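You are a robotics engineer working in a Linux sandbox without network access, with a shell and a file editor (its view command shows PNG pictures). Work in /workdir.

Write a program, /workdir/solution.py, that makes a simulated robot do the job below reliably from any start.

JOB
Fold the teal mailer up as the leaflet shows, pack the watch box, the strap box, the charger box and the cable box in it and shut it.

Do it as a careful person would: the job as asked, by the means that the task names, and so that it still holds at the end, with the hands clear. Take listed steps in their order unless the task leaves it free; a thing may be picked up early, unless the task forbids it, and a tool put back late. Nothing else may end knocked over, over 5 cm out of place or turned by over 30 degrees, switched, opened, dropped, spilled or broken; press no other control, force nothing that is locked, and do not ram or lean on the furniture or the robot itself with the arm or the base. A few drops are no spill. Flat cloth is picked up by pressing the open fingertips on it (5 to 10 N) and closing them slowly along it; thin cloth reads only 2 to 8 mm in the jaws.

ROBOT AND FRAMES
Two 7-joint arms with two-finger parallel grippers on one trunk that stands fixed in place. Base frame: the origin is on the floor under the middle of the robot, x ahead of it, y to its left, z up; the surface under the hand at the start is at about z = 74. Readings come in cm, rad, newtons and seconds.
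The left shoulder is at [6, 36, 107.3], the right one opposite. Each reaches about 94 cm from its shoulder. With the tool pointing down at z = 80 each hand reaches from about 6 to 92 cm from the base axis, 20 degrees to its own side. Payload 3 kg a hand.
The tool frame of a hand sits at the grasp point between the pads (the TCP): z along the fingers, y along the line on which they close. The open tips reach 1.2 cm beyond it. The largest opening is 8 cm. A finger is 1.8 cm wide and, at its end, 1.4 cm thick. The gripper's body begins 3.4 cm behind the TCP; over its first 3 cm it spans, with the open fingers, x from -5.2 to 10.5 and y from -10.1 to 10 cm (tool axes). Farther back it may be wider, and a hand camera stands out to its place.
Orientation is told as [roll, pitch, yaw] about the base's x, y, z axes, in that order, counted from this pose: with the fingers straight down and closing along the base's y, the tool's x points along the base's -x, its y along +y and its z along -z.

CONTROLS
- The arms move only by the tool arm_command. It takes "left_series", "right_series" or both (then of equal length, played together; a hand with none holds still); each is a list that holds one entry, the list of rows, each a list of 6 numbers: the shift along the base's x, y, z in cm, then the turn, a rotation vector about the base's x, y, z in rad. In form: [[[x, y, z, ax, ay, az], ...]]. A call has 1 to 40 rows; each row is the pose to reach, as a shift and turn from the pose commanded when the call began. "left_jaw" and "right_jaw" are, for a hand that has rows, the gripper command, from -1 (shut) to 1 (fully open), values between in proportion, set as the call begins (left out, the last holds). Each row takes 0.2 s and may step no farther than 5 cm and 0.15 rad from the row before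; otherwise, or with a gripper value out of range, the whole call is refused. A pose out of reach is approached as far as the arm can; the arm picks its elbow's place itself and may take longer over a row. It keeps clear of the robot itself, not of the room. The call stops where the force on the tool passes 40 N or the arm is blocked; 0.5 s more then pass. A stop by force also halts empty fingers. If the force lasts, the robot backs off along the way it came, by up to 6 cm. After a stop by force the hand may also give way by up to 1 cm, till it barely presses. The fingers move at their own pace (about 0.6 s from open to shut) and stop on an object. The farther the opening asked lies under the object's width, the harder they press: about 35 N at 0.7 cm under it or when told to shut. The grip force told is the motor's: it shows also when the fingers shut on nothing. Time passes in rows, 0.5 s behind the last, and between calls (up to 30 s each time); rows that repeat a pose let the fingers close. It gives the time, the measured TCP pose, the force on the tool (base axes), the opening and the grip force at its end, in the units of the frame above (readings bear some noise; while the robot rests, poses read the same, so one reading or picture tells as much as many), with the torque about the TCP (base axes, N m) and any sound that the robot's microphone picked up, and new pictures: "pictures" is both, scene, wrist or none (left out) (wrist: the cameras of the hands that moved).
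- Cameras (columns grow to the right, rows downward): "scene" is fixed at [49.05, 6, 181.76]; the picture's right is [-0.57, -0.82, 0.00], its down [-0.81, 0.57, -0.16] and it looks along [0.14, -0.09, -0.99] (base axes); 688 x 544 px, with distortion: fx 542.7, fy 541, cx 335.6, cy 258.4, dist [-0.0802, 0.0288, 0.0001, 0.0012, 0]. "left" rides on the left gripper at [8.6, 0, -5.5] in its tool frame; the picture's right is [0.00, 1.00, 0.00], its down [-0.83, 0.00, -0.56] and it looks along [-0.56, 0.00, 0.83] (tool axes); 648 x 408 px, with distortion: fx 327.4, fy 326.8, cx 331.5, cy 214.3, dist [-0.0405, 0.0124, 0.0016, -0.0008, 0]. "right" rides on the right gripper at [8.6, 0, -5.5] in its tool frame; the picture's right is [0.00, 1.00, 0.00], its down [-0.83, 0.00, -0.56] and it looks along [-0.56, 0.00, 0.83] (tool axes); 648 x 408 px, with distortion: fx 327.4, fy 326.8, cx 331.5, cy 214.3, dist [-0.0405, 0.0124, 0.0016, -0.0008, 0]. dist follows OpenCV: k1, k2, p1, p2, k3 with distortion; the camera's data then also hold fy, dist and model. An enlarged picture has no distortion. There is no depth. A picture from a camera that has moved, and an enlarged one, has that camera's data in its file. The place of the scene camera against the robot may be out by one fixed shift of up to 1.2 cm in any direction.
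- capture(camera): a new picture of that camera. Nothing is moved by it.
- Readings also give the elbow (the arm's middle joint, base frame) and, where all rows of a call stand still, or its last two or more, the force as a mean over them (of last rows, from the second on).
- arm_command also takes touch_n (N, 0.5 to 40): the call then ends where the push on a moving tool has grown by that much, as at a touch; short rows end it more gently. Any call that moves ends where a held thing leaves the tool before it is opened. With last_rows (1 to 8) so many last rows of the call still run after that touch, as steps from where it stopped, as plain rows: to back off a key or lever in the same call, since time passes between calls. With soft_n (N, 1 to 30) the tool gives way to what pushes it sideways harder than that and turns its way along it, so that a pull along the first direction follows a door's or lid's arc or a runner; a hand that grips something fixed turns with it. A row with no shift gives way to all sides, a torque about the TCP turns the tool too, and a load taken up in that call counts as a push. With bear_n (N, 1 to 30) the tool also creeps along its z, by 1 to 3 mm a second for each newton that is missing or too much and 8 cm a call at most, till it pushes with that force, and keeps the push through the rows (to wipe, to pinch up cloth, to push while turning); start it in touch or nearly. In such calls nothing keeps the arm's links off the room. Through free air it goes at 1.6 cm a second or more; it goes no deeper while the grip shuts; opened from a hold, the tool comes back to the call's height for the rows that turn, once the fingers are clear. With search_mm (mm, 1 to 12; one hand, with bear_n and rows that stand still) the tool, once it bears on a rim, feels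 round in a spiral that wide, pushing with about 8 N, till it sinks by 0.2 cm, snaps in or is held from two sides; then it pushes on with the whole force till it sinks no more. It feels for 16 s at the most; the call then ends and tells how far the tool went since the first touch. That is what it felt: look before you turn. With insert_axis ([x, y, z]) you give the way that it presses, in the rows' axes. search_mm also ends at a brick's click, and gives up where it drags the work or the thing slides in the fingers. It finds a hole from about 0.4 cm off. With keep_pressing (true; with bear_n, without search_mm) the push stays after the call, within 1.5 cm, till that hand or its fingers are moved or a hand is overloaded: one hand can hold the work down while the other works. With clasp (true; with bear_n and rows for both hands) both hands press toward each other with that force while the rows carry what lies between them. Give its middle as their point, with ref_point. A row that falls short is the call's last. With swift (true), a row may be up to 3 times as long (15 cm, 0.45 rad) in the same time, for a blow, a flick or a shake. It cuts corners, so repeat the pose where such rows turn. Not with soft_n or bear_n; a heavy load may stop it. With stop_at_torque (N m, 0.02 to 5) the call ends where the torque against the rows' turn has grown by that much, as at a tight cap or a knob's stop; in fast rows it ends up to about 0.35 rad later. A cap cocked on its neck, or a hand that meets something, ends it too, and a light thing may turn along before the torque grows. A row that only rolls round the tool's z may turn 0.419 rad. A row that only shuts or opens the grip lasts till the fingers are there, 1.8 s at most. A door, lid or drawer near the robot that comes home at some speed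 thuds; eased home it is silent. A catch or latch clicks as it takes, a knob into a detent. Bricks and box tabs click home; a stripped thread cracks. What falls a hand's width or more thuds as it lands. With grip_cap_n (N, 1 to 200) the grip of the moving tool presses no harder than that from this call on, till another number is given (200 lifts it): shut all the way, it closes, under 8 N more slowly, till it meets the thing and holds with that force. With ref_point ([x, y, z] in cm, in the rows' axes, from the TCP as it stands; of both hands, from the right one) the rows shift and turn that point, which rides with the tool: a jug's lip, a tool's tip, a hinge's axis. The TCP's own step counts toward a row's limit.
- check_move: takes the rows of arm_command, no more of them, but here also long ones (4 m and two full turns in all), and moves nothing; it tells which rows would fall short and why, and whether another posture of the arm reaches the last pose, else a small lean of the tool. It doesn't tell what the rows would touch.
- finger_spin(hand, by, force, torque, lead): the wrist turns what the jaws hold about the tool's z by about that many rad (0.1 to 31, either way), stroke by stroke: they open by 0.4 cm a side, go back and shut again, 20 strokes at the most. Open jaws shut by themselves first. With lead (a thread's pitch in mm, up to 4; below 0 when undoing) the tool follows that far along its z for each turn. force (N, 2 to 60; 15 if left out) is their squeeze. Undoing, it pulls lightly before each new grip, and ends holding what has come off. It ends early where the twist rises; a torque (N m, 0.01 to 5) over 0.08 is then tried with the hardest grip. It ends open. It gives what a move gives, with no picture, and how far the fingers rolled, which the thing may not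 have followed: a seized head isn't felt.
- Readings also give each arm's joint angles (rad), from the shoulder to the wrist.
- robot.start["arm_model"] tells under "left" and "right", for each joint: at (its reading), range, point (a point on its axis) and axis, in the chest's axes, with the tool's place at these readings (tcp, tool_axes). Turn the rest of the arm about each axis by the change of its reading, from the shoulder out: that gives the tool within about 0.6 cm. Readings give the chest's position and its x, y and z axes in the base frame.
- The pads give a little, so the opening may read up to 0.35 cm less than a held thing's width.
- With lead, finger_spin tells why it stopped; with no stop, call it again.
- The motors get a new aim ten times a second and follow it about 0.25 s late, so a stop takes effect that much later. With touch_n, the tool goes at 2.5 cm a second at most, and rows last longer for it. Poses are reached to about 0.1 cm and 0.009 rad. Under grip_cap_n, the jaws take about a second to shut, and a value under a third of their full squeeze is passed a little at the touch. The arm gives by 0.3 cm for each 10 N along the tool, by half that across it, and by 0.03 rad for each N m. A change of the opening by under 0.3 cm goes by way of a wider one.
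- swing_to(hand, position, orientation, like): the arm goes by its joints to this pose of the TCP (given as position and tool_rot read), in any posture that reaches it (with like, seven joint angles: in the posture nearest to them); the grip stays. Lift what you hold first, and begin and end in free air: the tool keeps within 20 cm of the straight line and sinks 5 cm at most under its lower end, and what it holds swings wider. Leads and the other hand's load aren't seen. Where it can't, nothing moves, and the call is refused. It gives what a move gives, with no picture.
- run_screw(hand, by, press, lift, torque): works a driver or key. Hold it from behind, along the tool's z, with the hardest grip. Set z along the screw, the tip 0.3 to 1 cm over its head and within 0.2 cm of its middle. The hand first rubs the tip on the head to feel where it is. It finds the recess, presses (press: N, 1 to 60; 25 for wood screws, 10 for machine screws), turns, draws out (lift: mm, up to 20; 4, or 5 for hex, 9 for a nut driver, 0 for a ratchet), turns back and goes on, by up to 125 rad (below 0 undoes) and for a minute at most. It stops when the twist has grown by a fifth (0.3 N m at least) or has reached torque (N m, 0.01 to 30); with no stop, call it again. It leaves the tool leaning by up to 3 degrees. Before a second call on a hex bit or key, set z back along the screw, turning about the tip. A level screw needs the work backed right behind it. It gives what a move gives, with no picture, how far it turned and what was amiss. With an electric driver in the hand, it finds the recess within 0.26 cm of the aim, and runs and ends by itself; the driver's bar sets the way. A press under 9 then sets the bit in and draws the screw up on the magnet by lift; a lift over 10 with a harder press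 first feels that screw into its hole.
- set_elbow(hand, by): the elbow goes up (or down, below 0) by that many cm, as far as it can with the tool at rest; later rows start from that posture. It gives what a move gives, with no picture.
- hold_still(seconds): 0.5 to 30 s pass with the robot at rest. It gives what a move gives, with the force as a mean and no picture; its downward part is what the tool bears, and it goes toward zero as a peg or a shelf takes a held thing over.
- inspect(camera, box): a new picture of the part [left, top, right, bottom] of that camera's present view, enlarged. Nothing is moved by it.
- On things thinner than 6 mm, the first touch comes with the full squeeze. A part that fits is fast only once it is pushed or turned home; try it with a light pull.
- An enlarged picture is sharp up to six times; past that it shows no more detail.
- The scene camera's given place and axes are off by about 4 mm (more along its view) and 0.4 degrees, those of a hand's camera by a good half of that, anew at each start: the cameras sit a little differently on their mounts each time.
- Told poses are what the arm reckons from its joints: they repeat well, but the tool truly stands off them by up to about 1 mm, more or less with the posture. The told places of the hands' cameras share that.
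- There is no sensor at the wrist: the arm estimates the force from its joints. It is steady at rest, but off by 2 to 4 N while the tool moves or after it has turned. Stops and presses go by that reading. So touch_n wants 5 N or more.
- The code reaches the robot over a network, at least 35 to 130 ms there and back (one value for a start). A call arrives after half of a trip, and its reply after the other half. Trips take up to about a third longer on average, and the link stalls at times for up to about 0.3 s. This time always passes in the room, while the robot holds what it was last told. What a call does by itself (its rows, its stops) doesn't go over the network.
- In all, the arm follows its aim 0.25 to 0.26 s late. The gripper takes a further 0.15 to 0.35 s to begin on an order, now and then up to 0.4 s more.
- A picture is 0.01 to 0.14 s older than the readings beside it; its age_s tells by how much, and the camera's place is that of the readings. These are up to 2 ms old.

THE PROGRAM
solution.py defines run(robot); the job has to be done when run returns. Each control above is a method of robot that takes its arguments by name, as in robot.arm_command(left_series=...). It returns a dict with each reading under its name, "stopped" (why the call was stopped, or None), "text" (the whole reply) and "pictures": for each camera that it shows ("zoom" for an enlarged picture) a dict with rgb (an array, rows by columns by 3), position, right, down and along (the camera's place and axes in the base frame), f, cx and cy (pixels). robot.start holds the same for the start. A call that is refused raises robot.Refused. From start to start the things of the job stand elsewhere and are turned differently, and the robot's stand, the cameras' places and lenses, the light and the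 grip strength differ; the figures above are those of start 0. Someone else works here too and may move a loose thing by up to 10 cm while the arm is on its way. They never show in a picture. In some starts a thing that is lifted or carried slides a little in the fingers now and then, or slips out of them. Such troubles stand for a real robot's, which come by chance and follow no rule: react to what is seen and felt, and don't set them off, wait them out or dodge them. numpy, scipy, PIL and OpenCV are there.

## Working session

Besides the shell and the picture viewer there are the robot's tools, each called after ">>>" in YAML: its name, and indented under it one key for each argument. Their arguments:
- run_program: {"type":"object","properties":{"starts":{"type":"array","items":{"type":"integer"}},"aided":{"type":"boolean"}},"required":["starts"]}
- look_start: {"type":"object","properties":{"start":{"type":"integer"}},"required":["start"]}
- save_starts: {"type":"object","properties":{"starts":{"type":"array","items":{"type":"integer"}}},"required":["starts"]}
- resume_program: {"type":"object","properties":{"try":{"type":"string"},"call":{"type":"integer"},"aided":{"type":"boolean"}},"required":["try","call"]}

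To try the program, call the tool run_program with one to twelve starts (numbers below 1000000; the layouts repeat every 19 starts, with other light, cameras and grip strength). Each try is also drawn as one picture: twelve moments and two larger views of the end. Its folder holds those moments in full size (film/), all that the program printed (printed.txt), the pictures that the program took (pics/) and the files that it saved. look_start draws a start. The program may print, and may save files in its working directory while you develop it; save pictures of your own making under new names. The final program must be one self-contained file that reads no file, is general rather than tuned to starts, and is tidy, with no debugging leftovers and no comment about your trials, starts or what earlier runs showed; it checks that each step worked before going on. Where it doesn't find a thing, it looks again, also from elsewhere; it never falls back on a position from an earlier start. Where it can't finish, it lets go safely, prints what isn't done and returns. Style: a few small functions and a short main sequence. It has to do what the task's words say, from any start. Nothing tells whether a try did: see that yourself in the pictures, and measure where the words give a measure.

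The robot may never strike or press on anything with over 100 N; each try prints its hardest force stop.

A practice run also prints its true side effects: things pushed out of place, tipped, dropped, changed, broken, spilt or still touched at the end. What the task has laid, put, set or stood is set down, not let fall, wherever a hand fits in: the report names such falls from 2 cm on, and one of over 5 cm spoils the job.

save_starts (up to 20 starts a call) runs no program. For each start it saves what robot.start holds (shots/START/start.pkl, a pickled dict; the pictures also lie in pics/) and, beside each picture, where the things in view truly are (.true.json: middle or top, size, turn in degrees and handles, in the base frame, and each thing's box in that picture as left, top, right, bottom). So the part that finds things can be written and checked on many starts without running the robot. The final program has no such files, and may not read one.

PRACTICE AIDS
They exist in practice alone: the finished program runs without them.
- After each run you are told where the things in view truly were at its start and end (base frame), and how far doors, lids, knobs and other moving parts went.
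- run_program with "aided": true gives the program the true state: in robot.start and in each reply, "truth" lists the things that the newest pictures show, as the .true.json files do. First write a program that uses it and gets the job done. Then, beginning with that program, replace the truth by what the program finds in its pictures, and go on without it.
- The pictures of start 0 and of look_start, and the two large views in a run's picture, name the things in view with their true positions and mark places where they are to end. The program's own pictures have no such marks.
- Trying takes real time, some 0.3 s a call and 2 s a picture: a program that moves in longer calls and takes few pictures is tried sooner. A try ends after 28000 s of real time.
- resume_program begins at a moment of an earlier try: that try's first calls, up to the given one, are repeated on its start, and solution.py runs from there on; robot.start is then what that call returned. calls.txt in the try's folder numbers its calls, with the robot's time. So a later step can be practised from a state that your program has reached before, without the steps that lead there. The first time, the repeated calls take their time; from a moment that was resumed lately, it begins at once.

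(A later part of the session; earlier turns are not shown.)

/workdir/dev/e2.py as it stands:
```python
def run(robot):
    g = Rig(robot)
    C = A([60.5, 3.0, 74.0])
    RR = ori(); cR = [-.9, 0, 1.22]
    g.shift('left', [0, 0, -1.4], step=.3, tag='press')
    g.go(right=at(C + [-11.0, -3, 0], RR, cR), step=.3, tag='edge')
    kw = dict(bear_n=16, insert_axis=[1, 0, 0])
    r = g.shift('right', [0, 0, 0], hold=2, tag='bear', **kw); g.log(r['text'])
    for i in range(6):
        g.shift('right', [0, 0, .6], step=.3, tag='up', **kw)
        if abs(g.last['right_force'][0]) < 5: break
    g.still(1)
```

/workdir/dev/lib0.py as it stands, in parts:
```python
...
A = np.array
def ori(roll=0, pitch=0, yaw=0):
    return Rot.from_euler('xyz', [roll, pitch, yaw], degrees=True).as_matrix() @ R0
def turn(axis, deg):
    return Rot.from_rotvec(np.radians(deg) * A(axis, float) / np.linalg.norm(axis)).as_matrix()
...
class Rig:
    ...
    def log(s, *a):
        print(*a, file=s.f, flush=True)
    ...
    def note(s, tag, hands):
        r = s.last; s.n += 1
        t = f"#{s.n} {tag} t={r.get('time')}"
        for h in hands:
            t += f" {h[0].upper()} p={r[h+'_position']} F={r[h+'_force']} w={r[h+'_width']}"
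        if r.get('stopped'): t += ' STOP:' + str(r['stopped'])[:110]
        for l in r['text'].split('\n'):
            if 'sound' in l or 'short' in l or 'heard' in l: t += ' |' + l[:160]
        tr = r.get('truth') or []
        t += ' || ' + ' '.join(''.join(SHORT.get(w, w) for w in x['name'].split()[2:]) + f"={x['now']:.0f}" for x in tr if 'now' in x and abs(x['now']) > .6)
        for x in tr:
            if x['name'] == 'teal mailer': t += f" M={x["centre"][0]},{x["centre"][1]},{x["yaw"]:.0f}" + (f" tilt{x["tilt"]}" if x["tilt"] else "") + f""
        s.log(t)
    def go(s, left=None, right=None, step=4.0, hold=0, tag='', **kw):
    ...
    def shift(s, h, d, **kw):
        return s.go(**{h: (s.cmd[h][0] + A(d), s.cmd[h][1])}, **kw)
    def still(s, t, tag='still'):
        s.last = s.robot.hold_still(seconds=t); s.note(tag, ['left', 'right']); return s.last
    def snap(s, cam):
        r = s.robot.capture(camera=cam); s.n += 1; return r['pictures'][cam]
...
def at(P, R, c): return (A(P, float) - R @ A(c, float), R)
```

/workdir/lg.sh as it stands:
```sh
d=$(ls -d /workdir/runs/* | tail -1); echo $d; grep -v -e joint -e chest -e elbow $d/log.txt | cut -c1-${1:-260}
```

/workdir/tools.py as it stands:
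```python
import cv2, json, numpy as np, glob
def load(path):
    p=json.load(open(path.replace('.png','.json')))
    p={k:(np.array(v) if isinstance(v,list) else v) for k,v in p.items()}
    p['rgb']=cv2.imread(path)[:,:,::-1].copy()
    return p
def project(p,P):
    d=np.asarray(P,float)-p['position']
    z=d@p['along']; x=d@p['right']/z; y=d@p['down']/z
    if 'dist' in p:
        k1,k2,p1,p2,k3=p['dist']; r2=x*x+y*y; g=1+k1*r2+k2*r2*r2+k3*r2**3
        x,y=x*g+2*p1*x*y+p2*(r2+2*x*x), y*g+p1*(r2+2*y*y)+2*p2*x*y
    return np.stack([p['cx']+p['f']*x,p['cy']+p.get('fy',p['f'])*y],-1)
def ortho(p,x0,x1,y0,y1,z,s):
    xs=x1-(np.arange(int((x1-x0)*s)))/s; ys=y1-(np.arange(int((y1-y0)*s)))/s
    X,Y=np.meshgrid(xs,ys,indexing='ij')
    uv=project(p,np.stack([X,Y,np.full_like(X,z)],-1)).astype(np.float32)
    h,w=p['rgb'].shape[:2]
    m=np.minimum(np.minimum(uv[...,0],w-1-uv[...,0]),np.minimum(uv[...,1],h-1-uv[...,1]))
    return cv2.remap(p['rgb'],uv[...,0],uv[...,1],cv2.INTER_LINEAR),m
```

>>> resume_program:
  try: "008_start0"
  call: 3
  aided: true

```text
start 0: the program ran to its end; ended at 14 s after 5 calls; force stops 2, the hardest at 45 N; side effects: post box back is still touched; picture: runs/010_start0/film.png
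truly, at the start (base frame, cm): teal mailer middle [60.5, 3.0, 74.1], turned -90.0 degrees; watch box middle [68.0, 39.3, 74.9], turned 104.0 degrees; teal mailer inside top [60.9, 3.0, 74.3], turned -90.0 degrees; strap box middle [69.9, 27.1, 74.8], turned 104.0 degrees; charger box middle [76.2, -34.9, 74.9], turned -120.0 degrees; cable box middle [55.4, -30.4, 74.8], turned 123.0 degrees; teal mailer left inner wall middle [60.5, 21.7, 74.1], turned to 0.0 degrees (shut 90.0, open 0.0); teal mailer left wall top middle [60.5, 18.5, 74.1], turned to 0.0 degrees (shut 90.0, open 0.0); teal mailer left outer wall middle [60.5, 15.3, 74.1], turned to -0.0 degrees (shut 90.0, open 0.0); teal mailer left back ear middle [68.9, 14.5, 74.1], turned to 0.0 degrees (shut 90.0, open 0.0); teal mailer right inner wall middle [60.5, -15.7, 74.1], turned to 0.0 degrees (shut 90.0, open 0.0); teal mailer left front ear middle [52.1, 14.5, 74.1], turned to -0.0 degrees (shut 90.0, open 0.0); teal mailer right wall top middle [60.5, -12.5, 74.1], turned to 0.0 degrees (shut 90.0, open 0.0); teal mailer right front ear middle [52.1, -8.5, 74.1], turned to -0.0 degrees (shut 90.0, open 0.0); teal mailer left lid wing middle [77.5, 13.3, 74.1], turned to 0.0 degrees (shut 90.0, open 0.0); teal mailer right outer wall middle [60.5, -9.3, 74.1], turned to -0.0 degrees (shut 90.0, open 0.0)
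truly, at the end (base frame, cm): teal mailer middle [62.0, 3.1, 74.1], turned -89.0 degrees; watch box middle [68.0, 39.3, 74.9], turned 104.0 degrees; teal mailer inside top [62.4, 3.1, 74.3], turned -89.0 degrees; strap box middle [69.9, 27.1, 74.8], turned 104.0 degrees; charger box middle [76.2, -34.9, 74.9], turned -120.0 degrees; cable box middle [55.4, -30.4, 74.8], turned 123.0 degrees; teal mailer front wall middle [53.5, 3.0, 74.2], turned to 0.3 degrees (shut 90.0, open 0.0); teal mailer back wall middle [70.6, 3.3, 74.1], turned to -0.0 degrees (shut 90.0, open 0.0); teal mailer left back ear middle [70.2, 14.8, 74.2], turned to 0.1 degrees (shut 90.0, open 0.0); teal mailer right front ear middle [53.8, -8.5, 74.2], turned to 0.0 degrees (shut 90.0, open 0.0); teal mailer left outer wall middle [61.7, 15.4, 74.2], turned to 0.0 degrees (shut 90.0, open 0.0); teal mailer left lid wing middle [78.8, 13.8, 74.2], turned to 0.3 degrees (shut 90.0, open 0.0); teal mailer lid middle [78.9, 3.5, 74.2], turned to 0.0 degrees (shut 90.0, open 0.0); teal mailer left wall top middle [61.7, 18.6, 74.2], turned to -0.0 degrees (shut 90.0, open 0.0); teal mailer left inner wall middle [61.6, 21.8, 74.2], turned to -0.0 degrees (shut 90.0, open 0.0); teal mailer left front ear middle [53.3, 14.5, 74.2], turned to 0.0 degrees (shut 90.0, open 0.0)
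truly, parts that move: teal mailer left inner wall turns from 90 (shut) to 0 (open) degrees: 0 at the start, 0 to 0 on the way, -0 at the end; teal mailer left wall top turns from 90 (shut) to 0 (open) degrees: 0 at the start, 0 to 0 on the way, -0 at the end; teal mailer left outer wall turns from 90 (shut) to 0 (open) degrees: -0 at the start, -0 to -0 on the way, 0 at the end; teal mailer left back ear turns from 90 (shut) to 0 (open) degrees: 0 at the start, 0 to 0.1 on the way, 0.1 at the end; teal mailer right inner wall turns from 90 (shut) to 0 (open) degrees: 0 at the start, 0 to 0 on the way, 0 at the end; teal mailer left front ear turns from 90 (shut) to 0 (open) degrees: -0 at the start, -0 to -0 on the way, 0 at the end; teal mailer right wall top turns from 90 (shut) to 0 (open) degrees: 0 at the start, 0 to 0 on the way, 0 at the end; teal mailer right front ear turns from 90 (shut) to 0 (open) degrees: -0 at the start, -0 to -0 on the way, 0 at the end
```

```bash
cd /workdir; sh lg.sh | grep -v -e '^left' -e '^right_[ptfwg]'
```

```text
/workdir/runs/010_start0
#1 press t=8.6 L p=[68.73, 8.81, 75.81] F=[-1.6, 3.7, 4.6] w=7.99 STOP:stopped in row 4 (left hand): the force on the tool passed its limit at 45 N (the readings are from after the  ||  M=60.6,3.0,-90
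#2 edge t=10.1 R p=[48.47, 0.05, 75.25] F=[-7.2, -0.2, 3.7] w=0.0 ||  M=60.7,3.0,-90
#3 bear t=11.3 R p=[48.9, -0.01, 75.25] F=[-1.0, 0.5, 1.5] w=0.79 STOP:stopped in row 3 (right hand): the force on the tool passed its limit at 40 N (the readings are from after the ||  M=61.2,3.1,-89
time: 11.3
right_mean force: [-7.35, -0.77, 5.35]
stops so far: 2, the hardest at 45 N
stopped in row 3 (right hand): the force on the tool passed its limit at 40 N (the readings are from after the stop); the commanded pose is now the measured one
#4 up t=12.5 R p=[50.03, 0.01, 75.83] F=[-1.4, 0.8, -1.7] w=0.0 ||  M=62.0,3.1,-89
#5 still t=14.1 L p=[68.73, 8.84, 75.82] F=[0.8, 2.3, 0.7] w=7.99 R p=[50.0, 0.0, 75.81] F=[-1.3, 1.1, -1.3] w=0.0 ||  M=62.0,3.1,-89
```

```bash
cd /workdir; sed -i "s/g.shift('left', \[0, 0, -1.4\]/g.shift('left', [0, 0, -.3]/; s/\[-11.0, -3, 0\]/[-11.0, -3, .12]/; s/bear_n=16/bear_n=15/" dev/e2.py; cat dev/lib0.py dev/e2.py > solution.py
```

```text
(no output)
```

>>> resume_program:
  try: "008_start0"
  call: 3
  aided: true

```text
start 0: the program ran to its end; ended at 18 s after 8 calls; force stops 0; side effects: post box is still touched; post box lid is still touched; picture: runs/011_start0/film.png
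truly, at the start (base frame, cm): teal mailer middle [60.5, 3.0, 74.1], turned -90.0 degrees; watch box middle [68.0, 39.3, 74.9], turned 104.0 degrees; teal mailer inside top [60.9, 3.0, 74.3], turned -90.0 degrees; strap box middle [69.9, 27.1, 74.8], turned 104.0 degrees; charger box middle [76.2, -34.9, 74.9], turned -120.0 degrees; cable box middle [55.4, -30.4, 74.8], turned 123.0 degrees; teal mailer left inner wall middle [60.5, 21.7, 74.1], turned to 0.0 degrees (shut 90.0, open 0.0); teal mailer left wall top middle [60.5, 18.5, 74.1], turned to 0.0 degrees (shut 90.0, open 0.0); teal mailer left outer wall middle [60.5, 15.3, 74.1], turned to -0.0 degrees (shut 90.0, open 0.0); teal mailer left back ear middle [68.9, 14.5, 74.1], turned to 0.0 degrees (shut 90.0, open 0.0); teal mailer right inner wall middle [60.5, -15.7, 74.1], turned to 0.0 degrees (shut 90.0, open 0.0); teal mailer left front ear middle [52.1, 14.5, 74.1], turned to -0.0 degrees (shut 90.0, open 0.0); teal mailer right wall top middle [60.5, -12.5, 74.1], turned to 0.0 degrees (shut 90.0, open 0.0); teal mailer right front ear middle [52.1, -8.5, 74.1], turned to -0.0 degrees (shut 90.0, open 0.0); teal mailer left lid wing middle [77.5, 13.3, 74.1], turned to 0.0 degrees (shut 90.0, open 0.0); teal mailer right outer wall middle [60.5, -9.3, 74.1], turned to -0.0 degrees (shut 90.0, open 0.0)
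truly, at the end (base frame, cm): teal mailer middle [61.2, 3.0, 74.1], turned -89.0 degrees; watch box middle [68.0, 39.3, 74.9], turned 104.0 degrees; teal mailer inside top [61.6, 3.0, 74.3], turned -89.0 degrees; strap box middle [69.9, 27.1, 74.8], turned 104.0 degrees; charger box middle [76.2, -34.9, 74.9], turned -120.0 degrees; cable box middle [55.4, -30.4, 74.8], turned 123.0 degrees; teal mailer front wall middle [52.6, 2.8, 74.2], turned to 0.1 degrees (shut 90.0, open 0.0); teal mailer left back ear middle [69.3, 14.6, 74.2], turned to 0.1 degrees (shut 90.0, open 0.0); teal mailer back wall middle [69.7, 3.1, 74.1], turned to 0.0 degrees (shut 90.0, open 0.0); teal mailer right front ear middle [53.0, -8.7, 74.2], turned to 0.0 degrees (shut 90.0, open 0.0); teal mailer left lid wing middle [78.0, 13.6, 74.2], turned to 0.1 degrees (shut 90.0, open 0.0); teal mailer left outer wall middle [60.9, 15.2, 74.2], turned to 0.0 degrees (shut 90.0, open 0.0); teal mailer lid middle [78.1, 3.3, 74.1], turned to 0.0 degrees (shut 90.0, open 0.0); teal mailer left wall top middle [60.8, 18.4, 74.2], turned to -0.0 degrees (shut 90.0, open 0.0); teal mailer left front ear middle [52.5, 14.3, 74.2], turned to 0.0 degrees (shut 90.0, open 0.0); teal mailer right outer wall middle [61.4, -9.3, 74.2], turned to 0.0 degrees (shut 90.0, open 0.0)
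truly, parts that move: teal mailer left inner wall turns from 90 (shut) to 0 (open) degrees: 0 at the start, 0 to 0 on the way, -0 at the end; teal mailer left wall top turns from 90 (shut) to 0 (open) degrees: 0 at the start, 0 to 0 on the way, -0 at the end; teal mailer left outer wall turns from 90 (shut) to 0 (open) degrees: -0 at the start, -0 to -0 on the way, 0 at the end; teal mailer left back ear turns from 90 (shut) to 0 (open) degrees: 0 at the start, 0 to 0.1 on the way, 0.1 at the end; teal mailer right inner wall turns from 90 (shut) to 0 (open) degrees: 0 at the start, 0 to 0 on the way, 0 at the end; teal mailer left front ear turns from 90 (shut) to 0 (open) degrees: -0 at the start, -0 to -0 on the way, 0 at the end; teal mailer right wall top turns from 90 (shut) to 0 (open) degrees: 0 at the start, 0 to 0 on the way, 0 at the end; teal mailer right front ear turns from 90 (shut) to 0 (open) degrees: -0 at the start, -0 to -0 on the way, 0 at the end
```

```bash
cd /workdir; sh lg.sh | grep -v -e '^left' -e '^right_[ptfwg]'
```

```text
/workdir/runs/011_start0
#1 press t=8.3 L p=[68.59, 8.8, 75.75] F=[-9.7, 5.8, 30.6] w=7.99 ||  M=60.6,3.0,-90
#2 edge t=9.8 R p=[48.35, 0.03, 75.32] F=[-5.6, -0.1, 1.9] w=0.0 ||  M=60.6,3.0,-90
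#3 bear t=11.0 R p=[48.59, -0.06, 75.29] F=[-11.5, -2.5, 3.8] w=0.0 ||  M=60.8,3.0,-90
time: 11.0
right_mean force: [-10.05, -1.81, 3.29]
#4 up t=12.2 R p=[48.82, -0.14, 75.72] F=[-12.3, -2.8, -1.2] w=0.0 || f=4 M=61.0,3.0,-89
#5 up t=13.4 R p=[48.96, -0.08, 76.28] F=[-13.0, -1.9, -0.6] w=0.0 || f=9 M=61.1,3.0,-89
#6 up t=14.8 R p=[49.13, -0.08, 76.87] F=[-10.1, -1.5, -1.5] w=0.0 || f=13 M=61.1,3.0,-89
#7 up t=15.9 R p=[50.13, 0.02, 77.72] F=[0.9, 0.2, 0.8] w=0.0 ||  M=61.2,3.0,-89
#8 still t=17.5 L p=[69.08, 8.95, 75.75] F=[1.9, 2.4, 27.4] w=7.99 R p=[50.17, -0.03, 77.75] F=[1.5, 0.7, 0.8] w=0.0 ||  M=61.2,3.0,-89
```

```bash
cd /workdir
cat > dev/e2.py <<'EOF'
def run(robot):
    g = Rig(robot)
    C = A([60.5, 3.0, 74.0])
    RR = ori(yaw=90)
    w0 = 7.99
    def pose(phi, w, z, X=-11.55 + w0 + 1.4):
        return at(C + [X, -4, z], turn([0, 1, 0], phi) @ RR, [0, -(w / 2 + 1.4), 1.22])
    g.go(right=pose(0, w0, 3), left=([50, 35, 98], ori()))
    g.go(right=pose(0, w0, .5))
    g.go(right=pose(1.5, w0, -.8), step=.3, tag='press')
    g.go(right=g.cmd['right'], hold=5, right_jaw=-1, grip_cap_n=12, tag='squeeze')
    g.snap('right')
    for phi in (4, 8, 12, 16, 20, 25, 30, 35):
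        w = g.last['right_width']
        g.go(right=pose(phi, w, -.8), step=.4, tag=f'{phi}')
    g.snap('right')
    g.go(right=g.cmd['right'], hold=3, right_jaw=1, tag='open')
    g.shift('right', [-3, 0, 6], tag='away')
    g.still(3); g.still(10)
EOF
cat dev/lib0.py dev/e2.py > solution.py
```

```text
(no output)
```

>>> run_program:
  starts: [0]
  aided: true

```text
start 0: the program ran to its end; ended at 43 s after 18 calls; force stops 4, the hardest at 40 N; side effects: none; picture: runs/012_start0/film.png
truly, at the start (base frame, cm): teal mailer middle [60.5, 3.0, 74.1], turned -90.0 degrees; watch box middle [68.0, 39.3, 74.9], turned 104.0 degrees; teal mailer inside top [60.9, 3.0, 74.3], turned -90.0 degrees; strap box middle [69.9, 27.1, 74.8], turned 104.0 degrees; charger box middle [76.2, -34.9, 74.9], turned -120.0 degrees; cable box middle [55.4, -30.4, 74.8], turned 123.0 degrees; teal mailer left inner wall middle [60.5, 21.7, 74.1], turned to 0.0 degrees (shut 90.0, open 0.0); teal mailer left wall top middle [60.5, 18.5, 74.1], turned to 0.0 degrees (shut 90.0, open 0.0); teal mailer left outer wall middle [60.5, 15.3, 74.1], turned to -0.0 degrees (shut 90.0, open 0.0); teal mailer left back ear middle [68.9, 14.5, 74.1], turned to 0.0 degrees (shut 90.0, open 0.0); teal mailer right inner wall middle [60.5, -15.7, 74.1], turned to 0.0 degrees (shut 90.0, open 0.0); teal mailer left front ear middle [52.1, 14.5, 74.1], turned to -0.0 degrees (shut 90.0, open 0.0); teal mailer right wall top middle [60.5, -12.5, 74.1], turned to 0.0 degrees (shut 90.0, open 0.0); teal mailer right front ear middle [52.1, -8.5, 74.1], turned to -0.0 degrees (shut 90.0, open 0.0); teal mailer left lid wing middle [77.5, 13.3, 74.1], turned to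 0.0 degrees (shut 90.0, open 0.0); teal mailer right outer wall middle [60.5, -9.3, 74.1], turned to -0.0 degrees (shut 90.0, open 0.0)
truly, at the end (base frame, cm): teal mailer middle [64.3, 3.9, 74.1], turned -88.0 degrees; watch box middle [68.0, 39.3, 74.9], turned 104.0 degrees; teal mailer inside top [64.7, 3.9, 74.3], turned -88.0 degrees; strap box middle [69.9, 27.1, 74.8], turned 104.0 degrees; charger box middle [76.2, -34.9, 74.9], turned -120.0 degrees; cable box middle [55.4, -30.4, 74.8], turned 123.0 degrees; teal mailer front wall middle [55.8, 3.6, 74.2], turned to 0.8 degrees (shut 90.0, open 0.0); teal mailer right front ear middle [56.2, -7.8, 74.2], turned to 0.0 degrees (shut 90.0, open 0.0); teal mailer right outer wall middle [64.6, -8.4, 74.2], turned to 0.7 degrees (shut 90.0, open 0.0); teal mailer left front ear middle [55.6, 15.1, 74.2], turned to 0.3 degrees (shut 90.0, open 0.0); teal mailer right inner wall middle [64.8, -14.8, 74.3], turned to -0.0 degrees (shut 90.0, open 0.0); teal mailer back wall middle [72.9, 4.1, 74.2], turned to 0.0 degrees (shut 90.0, open 0.0); teal mailer left outer wall middle [64.0, 16.1, 74.2], turned to 0.3 degrees (shut 90.0, open 0.0); teal mailer right back ear middle [73.0, -7.4, 74.2], turned to 0.4 degrees (shut 90.0, open 0.0); teal mailer left wall top middle [63.9, 19.4, 74.2], turned to -0.1 degrees (shut 90.0, open 0.0); teal mailer left back ear middle [72.4, 15.6, 74.2], turned to 0.4 degrees (shut 90.0, open 0.0)
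truly, parts that move: teal mailer left inner wall turns from 90 (shut) to 0 (open) degrees: 0 at the start, 0 to 0 on the way, 0 at the end; teal mailer left wall top turns from 90 (shut) to 0 (open) degrees: 0 at the start, -0.1 to 0 on the way, -0.1 at the end; teal mailer left outer wall turns from 90 (shut) to 0 (open) degrees: -0 at the start, -0 to 0.5 on the way, 0.3 at the end; teal mailer left back ear turns from 90 (shut) to 0 (open) degrees: 0 at the start, 0 to 0.6 on the way, 0.4 at the end; teal mailer right inner wall turns from 90 (shut) to 0 (open) degrees: 0 at the start, 0 to 0 on the way, -0 at the end; teal mailer left front ear turns from 90 (shut) to 0 (open) degrees: -0 at the start, -0 to 0.3 on the way, 0.3 at the end; teal mailer right wall top turns from 90 (shut) to 0 (open) degrees: 0 at the start, 0 to 0 on the way, -0 at the end; teal mailer right front ear turns from 90 (shut) to 0 (open) degrees: -0 at the start, -0 to -0 on the way, 0 at the end
```

```bash
cd /workdir; sh lg.sh
```

```text
/workdir/runs/012_start0
#1  t=3.8 L p=[49.99, 34.96, 97.99] F=[-2.4, 2.2, 0.3] w=7.99 R p=[52.91, -0.99, 78.26] F=[2.1, 1.5, -0.5] w=7.99 ||  M=60.5,3.0,-90
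#2  t=5.0 R p=[52.93, -0.97, 75.77] F=[1.0, 1.7, 1.7] w=7.99 ||  M=60.5,3.0,-90
#3 press t=6.3 R p=[53.08, -0.91, 75.49] F=[-4.7, -2.7, 19.7] w=7.94 ||  M=60.6,3.0,-90
#4 squeeze t=12.9 R p=[53.13, -0.91, 75.49] F=[-3.0, -2.7, 19.8] w=7.8 ||  M=60.6,3.1,-90
#6 4 t=16.2 R p=[53.65, -0.92, 75.63] F=[9.1, -0.1, 14.4] w=4.3 ||  M=59.7,3.1,-91
#7 8 t=17.8 R p=[55.15, -0.8, 75.65] F=[-0.3, 0.4, 15.7] w=1.32 ||  M=59.7,3.2,-91
#8 12 t=19.2 R p=[56.49, -0.79, 75.58] F=[-5.7, 0.0, 18.0] w=0.0 ||  M=60.2,3.3,-91
#9 16 t=20.2 R p=[56.67, -0.66, 75.94] F=[-0.5, 2.2, 1.4] w=0.96 STOP:stopped in row 2 (right hand): the force on the tool passed its limit at 40 N (the readings are from after the ||  M=60.7,3.4,-90
#10 20 t=21.9 R p=[57.08, -0.76, 75.67] F=[-0.1, 4.6, 20.0] w=0.0 ||  M=60.6,3.4,-90
#11 25 t=22.8 R p=[57.39, -0.76, 75.7] F=[-9.9, 0.7, 27.1] w=0.0 ||  M=60.7,3.4,-90
#12 30 t=23.7 R p=[57.55, -0.74, 75.96] F=[1.9, 1.5, 7.4] w=0.0 STOP:stopped in row 2 (right hand): the force on the tool passed its limit at 40 N (the readings are from after the ||  M=60.8,3.4,-90
#13 35 t=25.1 R p=[57.94, -0.7, 76.06] F=[0.7, 2.5, 2.3] w=0.0 STOP:stopped in row 4 (right hand): the force on the tool passed its limit at 40 N (the readings are from after the ||  M=61.0,3.4,-90
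#15 open t=27.2 R p=[58.2, -0.4, 77.73] F=[1.6, 1.6, -0.3] w=6.19 STOP:stopped in row 1 (right hand): the force on the tool passed its limit at 40 N (the readings are from after the || f=1 Rout=1 M=64.0,3.8,-89
#16 away t=29.3 R p=[55.13, -0.29, 83.64] F=[2.2, 1.4, -1.3] w=5.33 || f=1 Rout=1 M=64.3,3.9,-88
#17 still t=32.9 L p=[49.99, 34.94, 97.99] F=[-2.2, 3.2, 0.1] w=7.99 R p=[55.12, -0.3, 83.64] F=[2.5, 1.5, -1.9] w=4.99 || f=1 Rout=1 M=64.3,3.9,-88
#18 still t=43.5 L p=[49.99, 34.94, 97.98] F=[-1.6, 1.5, 0.0] w=7.99 R p=[55.12, -0.3, 83.64] F=[2.2, 2.2, -1.8] w=4.99 || f=1 Rout=1 M=64.3,3.9,-88
```

```bash
cd /workdir; python3 - <<'EOF'
s=open('dev/lib0.py').read()
s=s.replace("w={r[h+'_width']}\"","w={r[h+'_width']} r={np.round(np.degrees(r[h+'_tool_rot']),1).tolist()}\"")
open('dev/lib0.py','w').write(s)
s=open('dev/e2.py').read()
s=s.replace("pose(0, w0, .5)","pose(-1.8, w0, .6)").replace("pose(1.5, w0, -.8)","pose(-1.5, w0, -.8)").replace("(4, 8, 12,","(0, 2, 4, 6, 8, 12,")
s=s.replace("        g.go(right=pose(phi","        if w < 5.5: return\n        g.go(right=pose(phi").replace("right_jaw=1,","right_jaw=1, grip_cap_n=200,").replace("grip_cap_n=12","grip_cap_n=14")
open('dev/e2.py','w').write(s)
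EOF
cat dev/lib0.py dev/e2.py > solution.py
```

```text
(no output)
```

>>> run_program:
  starts: [0]
  aided: true

```text
start 0: the program ran to its end; ended at 43 s after 21 calls; force stops 1, the hardest at 40 N; side effects: none; picture: runs/013_start0/film.png
truly, at the start (base frame, cm): teal mailer middle [60.5, 3.0, 74.1], turned -90.0 degrees; watch box middle [68.0, 39.3, 74.9], turned 104.0 degrees; teal mailer inside top [60.9, 3.0, 74.3], turned -90.0 degrees; strap box middle [69.9, 27.1, 74.8], turned 104.0 degrees; charger box middle [76.2, -34.9, 74.9], turned -120.0 degrees; cable box middle [55.4, -30.4, 74.8], turned 123.0 degrees; teal mailer left inner wall middle [60.5, 21.7, 74.1], turned to 0.0 degrees (shut 90.0, open 0.0); teal mailer left wall top middle [60.5, 18.5, 74.1], turned to 0.0 degrees (shut 90.0, open 0.0); teal mailer left outer wall middle [60.5, 15.3, 74.1], turned to -0.0 degrees (shut 90.0, open 0.0); teal mailer left back ear middle [68.9, 14.5, 74.1], turned to 0.0 degrees (shut 90.0, open 0.0); teal mailer right inner wall middle [60.5, -15.7, 74.1], turned to 0.0 degrees (shut 90.0, open 0.0); teal mailer left front ear middle [52.1, 14.5, 74.1], turned to -0.0 degrees (shut 90.0, open 0.0); teal mailer right wall top middle [60.5, -12.5, 74.1], turned to 0.0 degrees (shut 90.0, open 0.0); teal mailer right front ear middle [52.1, -8.5, 74.1], turned to -0.0 degrees (shut 90.0, open 0.0); teal mailer left lid wing middle [77.5, 13.3, 74.1], turned to 0.0 degrees (shut 90.0, open 0.0); teal mailer right outer wall middle [60.5, -9.3, 74.1], turned to -0.0 degrees (shut 90.0, open 0.0)
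truly, at the end (base frame, cm): teal mailer middle [61.0, 3.1, 74.2], turned -90.0 degrees; watch box middle [68.0, 39.3, 74.9], turned 104.0 degrees; teal mailer inside top [61.4, 3.1, 74.3], turned -90.0 degrees; strap box middle [69.9, 27.1, 74.8], turned 104.0 degrees; charger box middle [76.2, -34.9, 74.9], turned -120.0 degrees; cable box middle [55.4, -30.4, 74.8], turned 123.0 degrees; teal mailer front wall middle [52.5, 3.1, 74.2], turned to 0.4 degrees (shut 90.0, open 0.0); teal mailer right front ear middle [52.6, -8.3, 74.2], turned to 0.0 degrees (shut 90.0, open 0.0); teal mailer right outer wall middle [61.0, -9.2, 74.2], turned to 0.1 degrees (shut 90.0, open 0.0); teal mailer left front ear middle [52.7, 14.6, 74.2], turned to 0.0 degrees (shut 90.0, open 0.0); teal mailer right inner wall middle [61.0, -15.6, 74.2], turned to -0.0 degrees (shut 90.0, open 0.0); teal mailer back wall middle [69.6, 3.1, 74.1], turned to 0.0 degrees (shut 90.0, open 0.0); teal mailer left outer wall middle [61.1, 15.3, 74.2], turned to 0.2 degrees (shut 90.0, open 0.0); teal mailer right back ear middle [69.4, -8.4, 74.2], turned to 0.0 degrees (shut 90.0, open 0.0); teal mailer left wall top middle [61.1, 18.6, 74.2], turned to -0.0 degrees (shut 90.0, open 0.0); teal mailer left back ear middle [69.5, 14.5, 74.2], turned to 0.0 degrees (shut 90.0, open 0.0)
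truly, parts that move: teal mailer left inner wall turns from 90 (shut) to 0 (open) degrees: 0 at the start, 0 to 0 on the way, 0 at the end; teal mailer left wall top turns from 90 (shut) to 0 (open) degrees: 0 at the start, 0 to 0 on the way, -0 at the end; teal mailer left outer wall turns from 90 (shut) to 0 (open) degrees: -0 at the start, -0 to 0.3 on the way, 0.2 at the end; teal mailer left back ear turns from 90 (shut) to 0 (open) degrees: 0 at the start, 0 to 0 on the way, 0 at the end; teal mailer right inner wall turns from 90 (shut) to 0 (open) degrees: 0 at the start, 0 to 0 on the way, -0 at the end; teal mailer left front ear turns from 90 (shut) to 0 (open) degrees: -0 at the start, -0 to -0 on the way, 0 at the end; teal mailer right wall top turns from 90 (shut) to 0 (open) degrees: 0 at the start, -0.1 to 0 on the way, -0.1 at the end; teal mailer right front ear turns from 90 (shut) to 0 (open) degrees: -0 at the start, -0 to -0 on the way, 0 at the end
```

```bash
cd /workdir; sh lg.sh
```

```text
/workdir/runs/013_start0
#1  t=3.8 L p=[49.96, 34.99, 97.99] F=[-2.0, 1.9, 0.0] w=7.99 r=[0.0, 0.0, 0.1] R p=[52.88, -1.03, 78.22] F=[2.1, 1.2, -0.8] w=7.99 r=[0.0, -0.2, 90.1] ||  M=60.5,3.0,-90
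#2  t=5.0 R p=[52.91, -1.01, 75.67] F=[0.9, 1.5, 1.7] w=7.99 r=[-1.6, 0.0, 90.0] ||  M=60.5,3.0,-90
#3 press t=6.5 R p=[52.99, -0.99, 75.39] F=[-6.8, -7.2, 26.3] w=7.99 r=[-1.6, 0.0, 89.9] ||  M=60.5,3.0,-90
#4 squeeze t=13.1 R p=[52.97, -0.95, 75.39] F=[-5.3, -3.8, 25.5] w=7.75 r=[-1.7, -0.2, 90.0] ||  M=60.5,3.1,-90
#6 0 t=14.6 R p=[53.16, -0.83, 75.37] F=[-2.9, -1.3, 20.6] w=7.49 r=[-1.6, -0.1, 89.9] ||  M=60.8,3.2,-90
#7 2 t=15.4 R p=[53.21, -0.84, 75.52] F=[-5.7, 0.1, 18.8] w=7.49 r=[0.3, -0.4, 89.9] || f=3 M=60.8,3.2,-90
#8 4 t=16.2 R p=[53.27, -0.84, 75.67] F=[-4.7, 0.2, 18.8] w=7.49 r=[2.3, -0.4, 89.9] || f=6 M=60.8,3.2,-90
#9 6 t=17.2 R p=[53.46, -0.8, 75.81] F=[2.3, 1.6, -0.2] w=7.13 r=[2.9, -0.2, 89.7] STOP:stopped in row 1 (right hand): the force on the tool passed its limit at 40 N (the readings are from after the ||  M=61.1,3.1,-90
#10 8 t=18.6 R p=[53.68, -0.77, 75.98] F=[0.2, 0.4, 18.3] w=7.32 r=[6.9, -0.5, 89.9] ||  M=61.3,3.2,-90
#11 12 t=19.6 R p=[53.83, -0.79, 76.29] F=[-0.7, 0.0, 14.5] w=7.32 r=[10.7, -0.4, 90.0] ||  M=61.3,3.2,-90
#12 16 t=20.6 R p=[53.99, -0.79, 76.59] F=[-0.4, 1.0, 15.7] w=7.3 r=[14.6, -0.4, 90.0] ||  M=61.3,3.2,-90
#13 20 t=21.6 R p=[54.19, -0.8, 76.92] F=[-0.3, 2.6, 16.4] w=7.27 r=[18.7, -0.3, 90.0] ||  M=61.3,3.2,-90
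#14 25 t=22.6 R p=[54.46, -0.8, 77.28] F=[0.2, 0.3, 17.1] w=7.25 r=[23.9, -0.5, 90.2] ||  M=61.3,3.2,-90
#15 30 t=23.5 R p=[54.73, -0.81, 77.61] F=[0.0, 3.2, 17.5] w=7.22 r=[28.9, -0.4, 90.2] ||  M=61.3,3.2,-90
#16 35 t=24.5 R p=[55.09, -0.82, 77.97] F=[-0.5, 3.9, 17.9] w=7.22 r=[34.3, -0.3, 90.3] ||  M=61.3,3.2,-90
#18 open t=27.7 R p=[55.25, -0.76, 78.29] F=[0.9, 2.0, 3.3] w=7.94 r=[33.6, -0.4, 90.3] ||  M=61.5,3.2,-90
#19 away t=29.3 R p=[51.83, -0.96, 83.06] F=[2.6, 1.5, -1.7] w=7.97 r=[35.6, -0.3, 90.2] ||  M=61.0,3.1,-90
#20 still t=32.8 L p=[49.97, 34.96, 97.99] F=[-2.6, 3.1, -0.1] w=7.99 r=[0.0, 0.1, 0.1] R p=[51.84, -0.97, 83.04] F=[2.9, 1.6, -2.2] w=7.97 r=[35.6, -0.3, 90.2] ||  M=61.0,3.1,-90
#21 still t=43.4 L p=[49.97, 34.96, 97.99] F=[-1.6, 1.5, -0.1] w=7.99 r=[0.0, 0.1, 0.1] R p=[51.83, -0.97, 83.04] F=[2.6, 2.7, -1.8] w=7.97 r=[35.6, -0.3, 90.2] ||  M=61.0,3.1,-90
```

```bash
cd /workdir
python3 -c "
from tools import *
ims=[]
for s in range(19):
    im,m=ortho(load(f'shots/{s}/pics/000_scene.png'),35,115,-60,70,74,3)
    im=np.ascontiguousarray(im[:,:,::-1])
    for x in (45,90): cv2.line(im,(0,(115-x)*3),(400,(115-x)*3),(0,0,255),1)
    for y in (-40,0,50): cv2.line(im,((70-y)*3,0),((70-y)*3,400),(255,0,0),1)
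    cv2.putText(im,str(s),(5,20),0,.7,(0,255,255),2); ims.append(im)
ims.append(ims[0]*0)
cv2.imwrite('view/a.png',np.vstack([np.hstack(ims[i:i+4]) for i in range(0,20,4)]))
"
```

```text
(no output)
```

View /workdir/view/a.png

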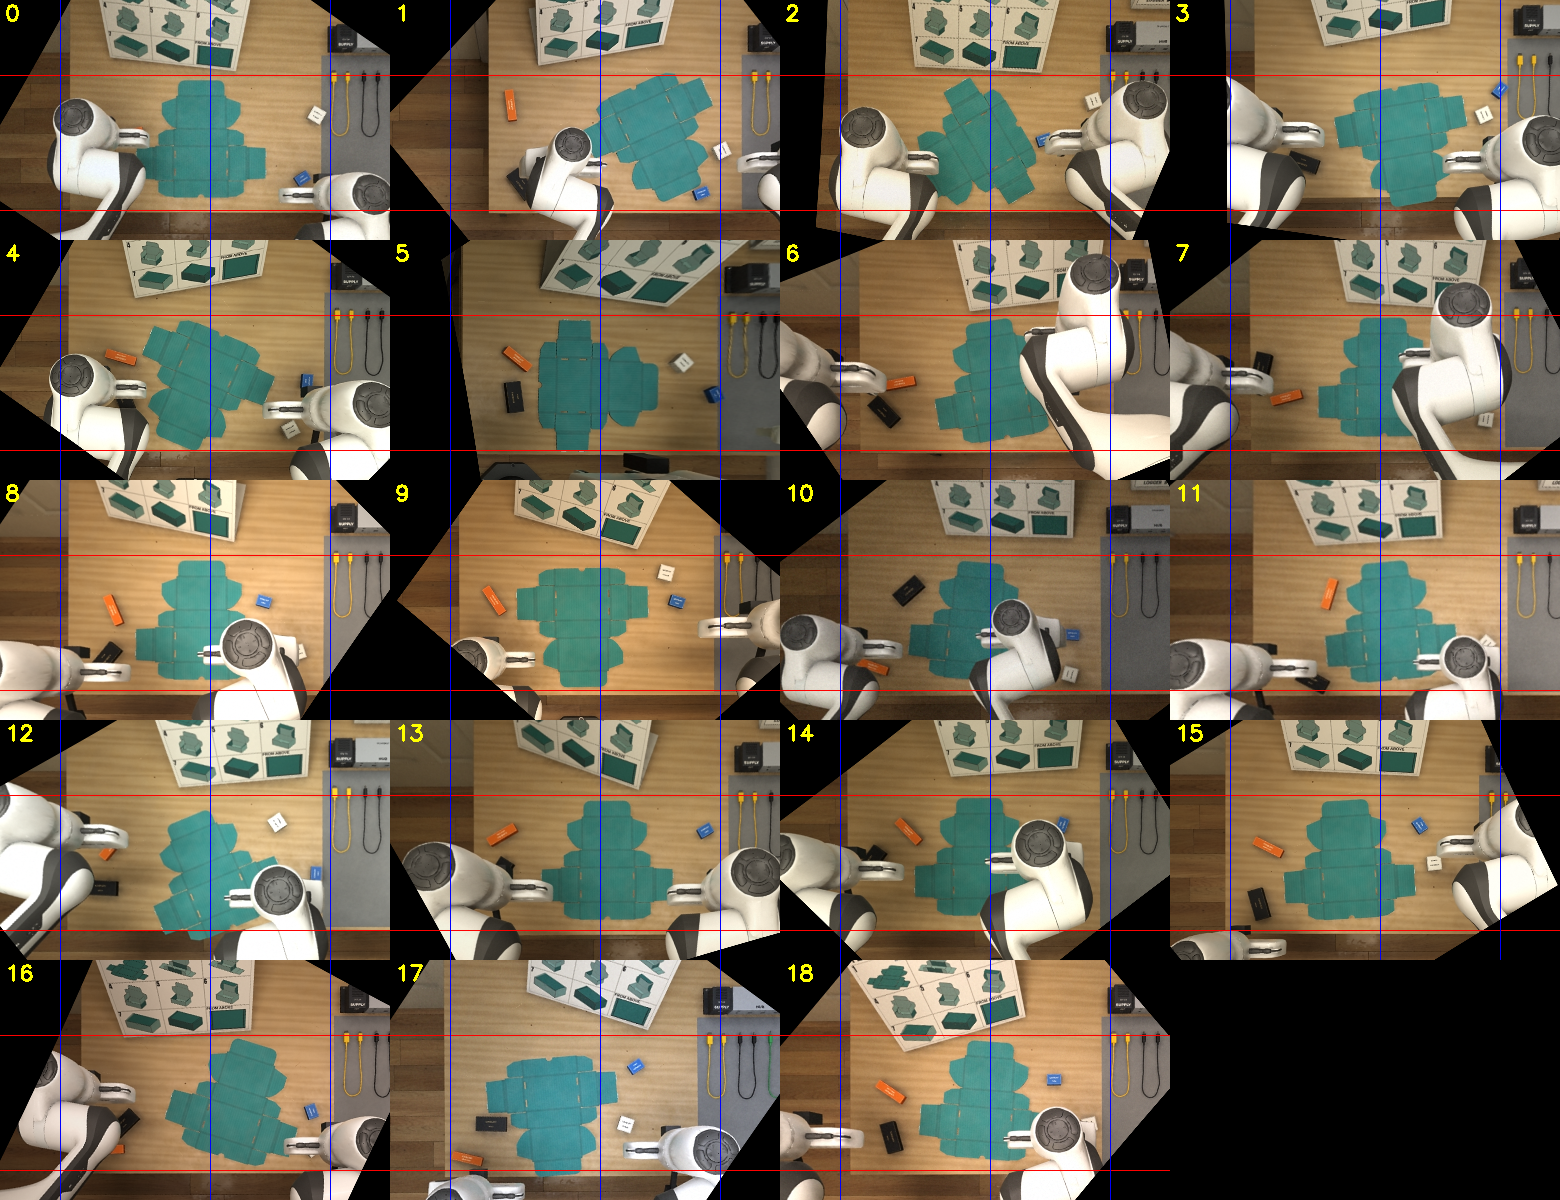

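```bash
cd /workdir
cat > dev/e2.py <<'EOF'
def centre(g):
    return A([t for t in g.last['truth'] if t['name'] == 'teal mailer'][0]['centre'][:2] + [74.0])
def run(robot):
    g = Rig(robot)
    C = A([60.5, 3.0, 74.0])
    RL = ori(yaw=-90); c = [0, 0, 1.22]
    g.go(left=at(C + [4, 0, 3], RL, c), right=([35, -25, 98], ori(yaw=90)))
    g.go(left=at(C + [4, 0, -.15], RL, c), step=.5, tag='press')
    g.shift('left', [-8.4, 0, 0], step=1.5, tag='drag')
    g.shift('left', [0, 0, 10]); g.go(left=([55, 40, 98], ori()))
    C = centre(g)
    H = C + [-5.65, -5, .14]
    def pose(a, r=4.6):
        T = turn([0, 1, 0], a)
        return (H + T @ A([-r, 0, 0]), T @ turn([0, 1, 0], -90) @ ori(yaw=90))
    g.go(right=[pose(60, 15), pose(30, 15), pose(0, 10)], right_jaw=-.3)
    g.log(g.last['text'])
    g.go(right=pose(0), step=1)
    g.go(right=pose(0), hold=3, right_jaw=-1, tag='pinch')
    now = 0
    for top in (60, 90, 105, 120, 127):
        g.go(right=[pose(a) for a in np.linspace(now, top, 14)[1:]], step=2, tag=f'{top}')
        if top == 60: g.snap('scene'); now = 60; continue
        g.log(g.last['right_wrist_torque'], g.last['right_joint angles'])
        now = top - 25
        g.go(right=[pose(a) for a in np.linspace(top, now, 5)[1:]], step=2, tag='ease')
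        g.go(right=pose(now), hold=3, right_jaw=1, tag='open')
        g.still(2)
        if top < 127: g.go(right=pose(now), hold=3, right_jaw=-1, tag='pinch')
    g.still(10); g.still(30)
EOF
cat dev/lib0.py dev/e2.py > solution.py
```

```text
(no output)
```

>>> run_program:
  starts: [0]
  aided: true

```text
start 0: the program ran to its end; ended at 100 s after 31 calls; force stops 7, the hardest at 51 N; side effects: none; picture: runs/014_start0/film.png
truly, at the start (base frame, cm): teal mailer middle [60.5, 3.0, 74.1], turned -90.0 degrees; watch box middle [68.0, 39.3, 74.9], turned 104.0 degrees; teal mailer inside top [60.9, 3.0, 74.3], turned -90.0 degrees; strap box middle [69.9, 27.1, 74.8], turned 104.0 degrees; charger box middle [76.2, -34.9, 74.9], turned -120.0 degrees; cable box middle [55.4, -30.4, 74.8], turned 123.0 degrees; teal mailer left inner wall middle [60.5, 21.7, 74.1], turned to 0.0 degrees (shut 90.0, open 0.0); teal mailer left wall top middle [60.5, 18.5, 74.1], turned to 0.0 degrees (shut 90.0, open 0.0); teal mailer left outer wall middle [60.5, 15.3, 74.1], turned to -0.0 degrees (shut 90.0, open 0.0); teal mailer left back ear middle [68.9, 14.5, 74.1], turned to 0.0 degrees (shut 90.0, open 0.0); teal mailer right inner wall middle [60.5, -15.7, 74.1], turned to 0.0 degrees (shut 90.0, open 0.0); teal mailer left front ear middle [52.1, 14.5, 74.1], turned to -0.0 degrees (shut 90.0, open 0.0); teal mailer right wall top middle [60.5, -12.5, 74.1], turned to 0.0 degrees (shut 90.0, open 0.0); teal mailer right front ear middle [52.1, -8.5, 74.1], turned to -0.0 degrees (shut 90.0, open 0.0); teal mailer left lid wing middle [77.5, 13.3, 74.1], turned to 0.0 degrees (shut 90.0, open 0.0); teal mailer right outer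 wall middle [60.5, -9.3, 74.1], turned to -0.0 degrees (shut 90.0, open 0.0)
truly, at the end (base frame, cm): teal mailer middle [58.5, 2.9, 74.1], turned -90.0 degrees; watch box middle [68.0, 39.3, 74.9], turned 104.0 degrees; teal mailer inside top [58.9, 2.9, 74.3], turned -90.0 degrees; strap box middle [69.9, 27.1, 74.8], turned 104.0 degrees; charger box middle [76.2, -34.9, 74.9], turned -120.0 degrees; cable box middle [55.4, -30.4, 74.8], turned 123.0 degrees; teal mailer front wall middle [50.0, 2.9, 74.2], turned to 0.2 degrees (shut 90.0, open 0.0); teal mailer right front ear middle [50.1, -8.6, 74.2], turned to 0.0 degrees (shut 90.0, open 0.0); teal mailer right outer wall middle [58.5, -9.4, 74.2], turned to 0.1 degrees (shut 90.0, open 0.0); teal mailer back wall middle [67.0, 2.9, 74.2], turned to 0.0 degrees (shut 90.0, open 0.0); teal mailer right inner wall middle [58.5, -15.8, 74.2], turned to -0.0 degrees (shut 90.0, open 0.0); teal mailer right back ear middle [66.9, -8.6, 74.2], turned to 0.2 degrees (shut 90.0, open 0.0); teal mailer left front ear middle [50.0, 14.4, 74.2], turned to 0.0 degrees (shut 90.0, open 0.0); teal mailer left outer wall middle [58.4, 15.1, 74.2], turned to 0.0 degrees (shut 90.0, open 0.0); teal mailer left wall top middle [58.4, 18.4, 74.2], turned to -0.0 degrees (shut 90.0, open 0.0); teal mailer left back ear middle [66.9, 14.4, 74.2], turned to 0.1 degrees (shut 90.0, open 0.0)
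truly, parts that move: teal mailer left inner wall turns from 90 (shut) to 0 (open) degrees: 0 at the start, 0 to 0 on the way, -0 at the end; teal mailer left wall top turns from 90 (shut) to 0 (open) degrees: 0 at the start, 0 to 0 on the way, -0 at the end; teal mailer left outer wall turns from 90 (shut) to 0 (open) degrees: -0 at the start, -0 to -0 on the way, 0 at the end; teal mailer left back ear turns from 90 (shut) to 0 (open) degrees: 0 at the start, 0 to 0.1 on the way, 0.1 at the end; teal mailer right inner wall turns from 90 (shut) to 0 (open) degrees: 0 at the start, 0 to 0 on the way, -0 at the end; teal mailer left front ear turns from 90 (shut) to 0 (open) degrees: -0 at the start, -0 to -0 on the way, 0 at the end; teal mailer right wall top turns from 90 (shut) to 0 (open) degrees: 0 at the start, 0 to 0 on the way, -0 at the end; teal mailer right front ear turns from 90 (shut) to 0 (open) degrees: -0 at the start, -0 to -0 on the way, 0 at the end
```

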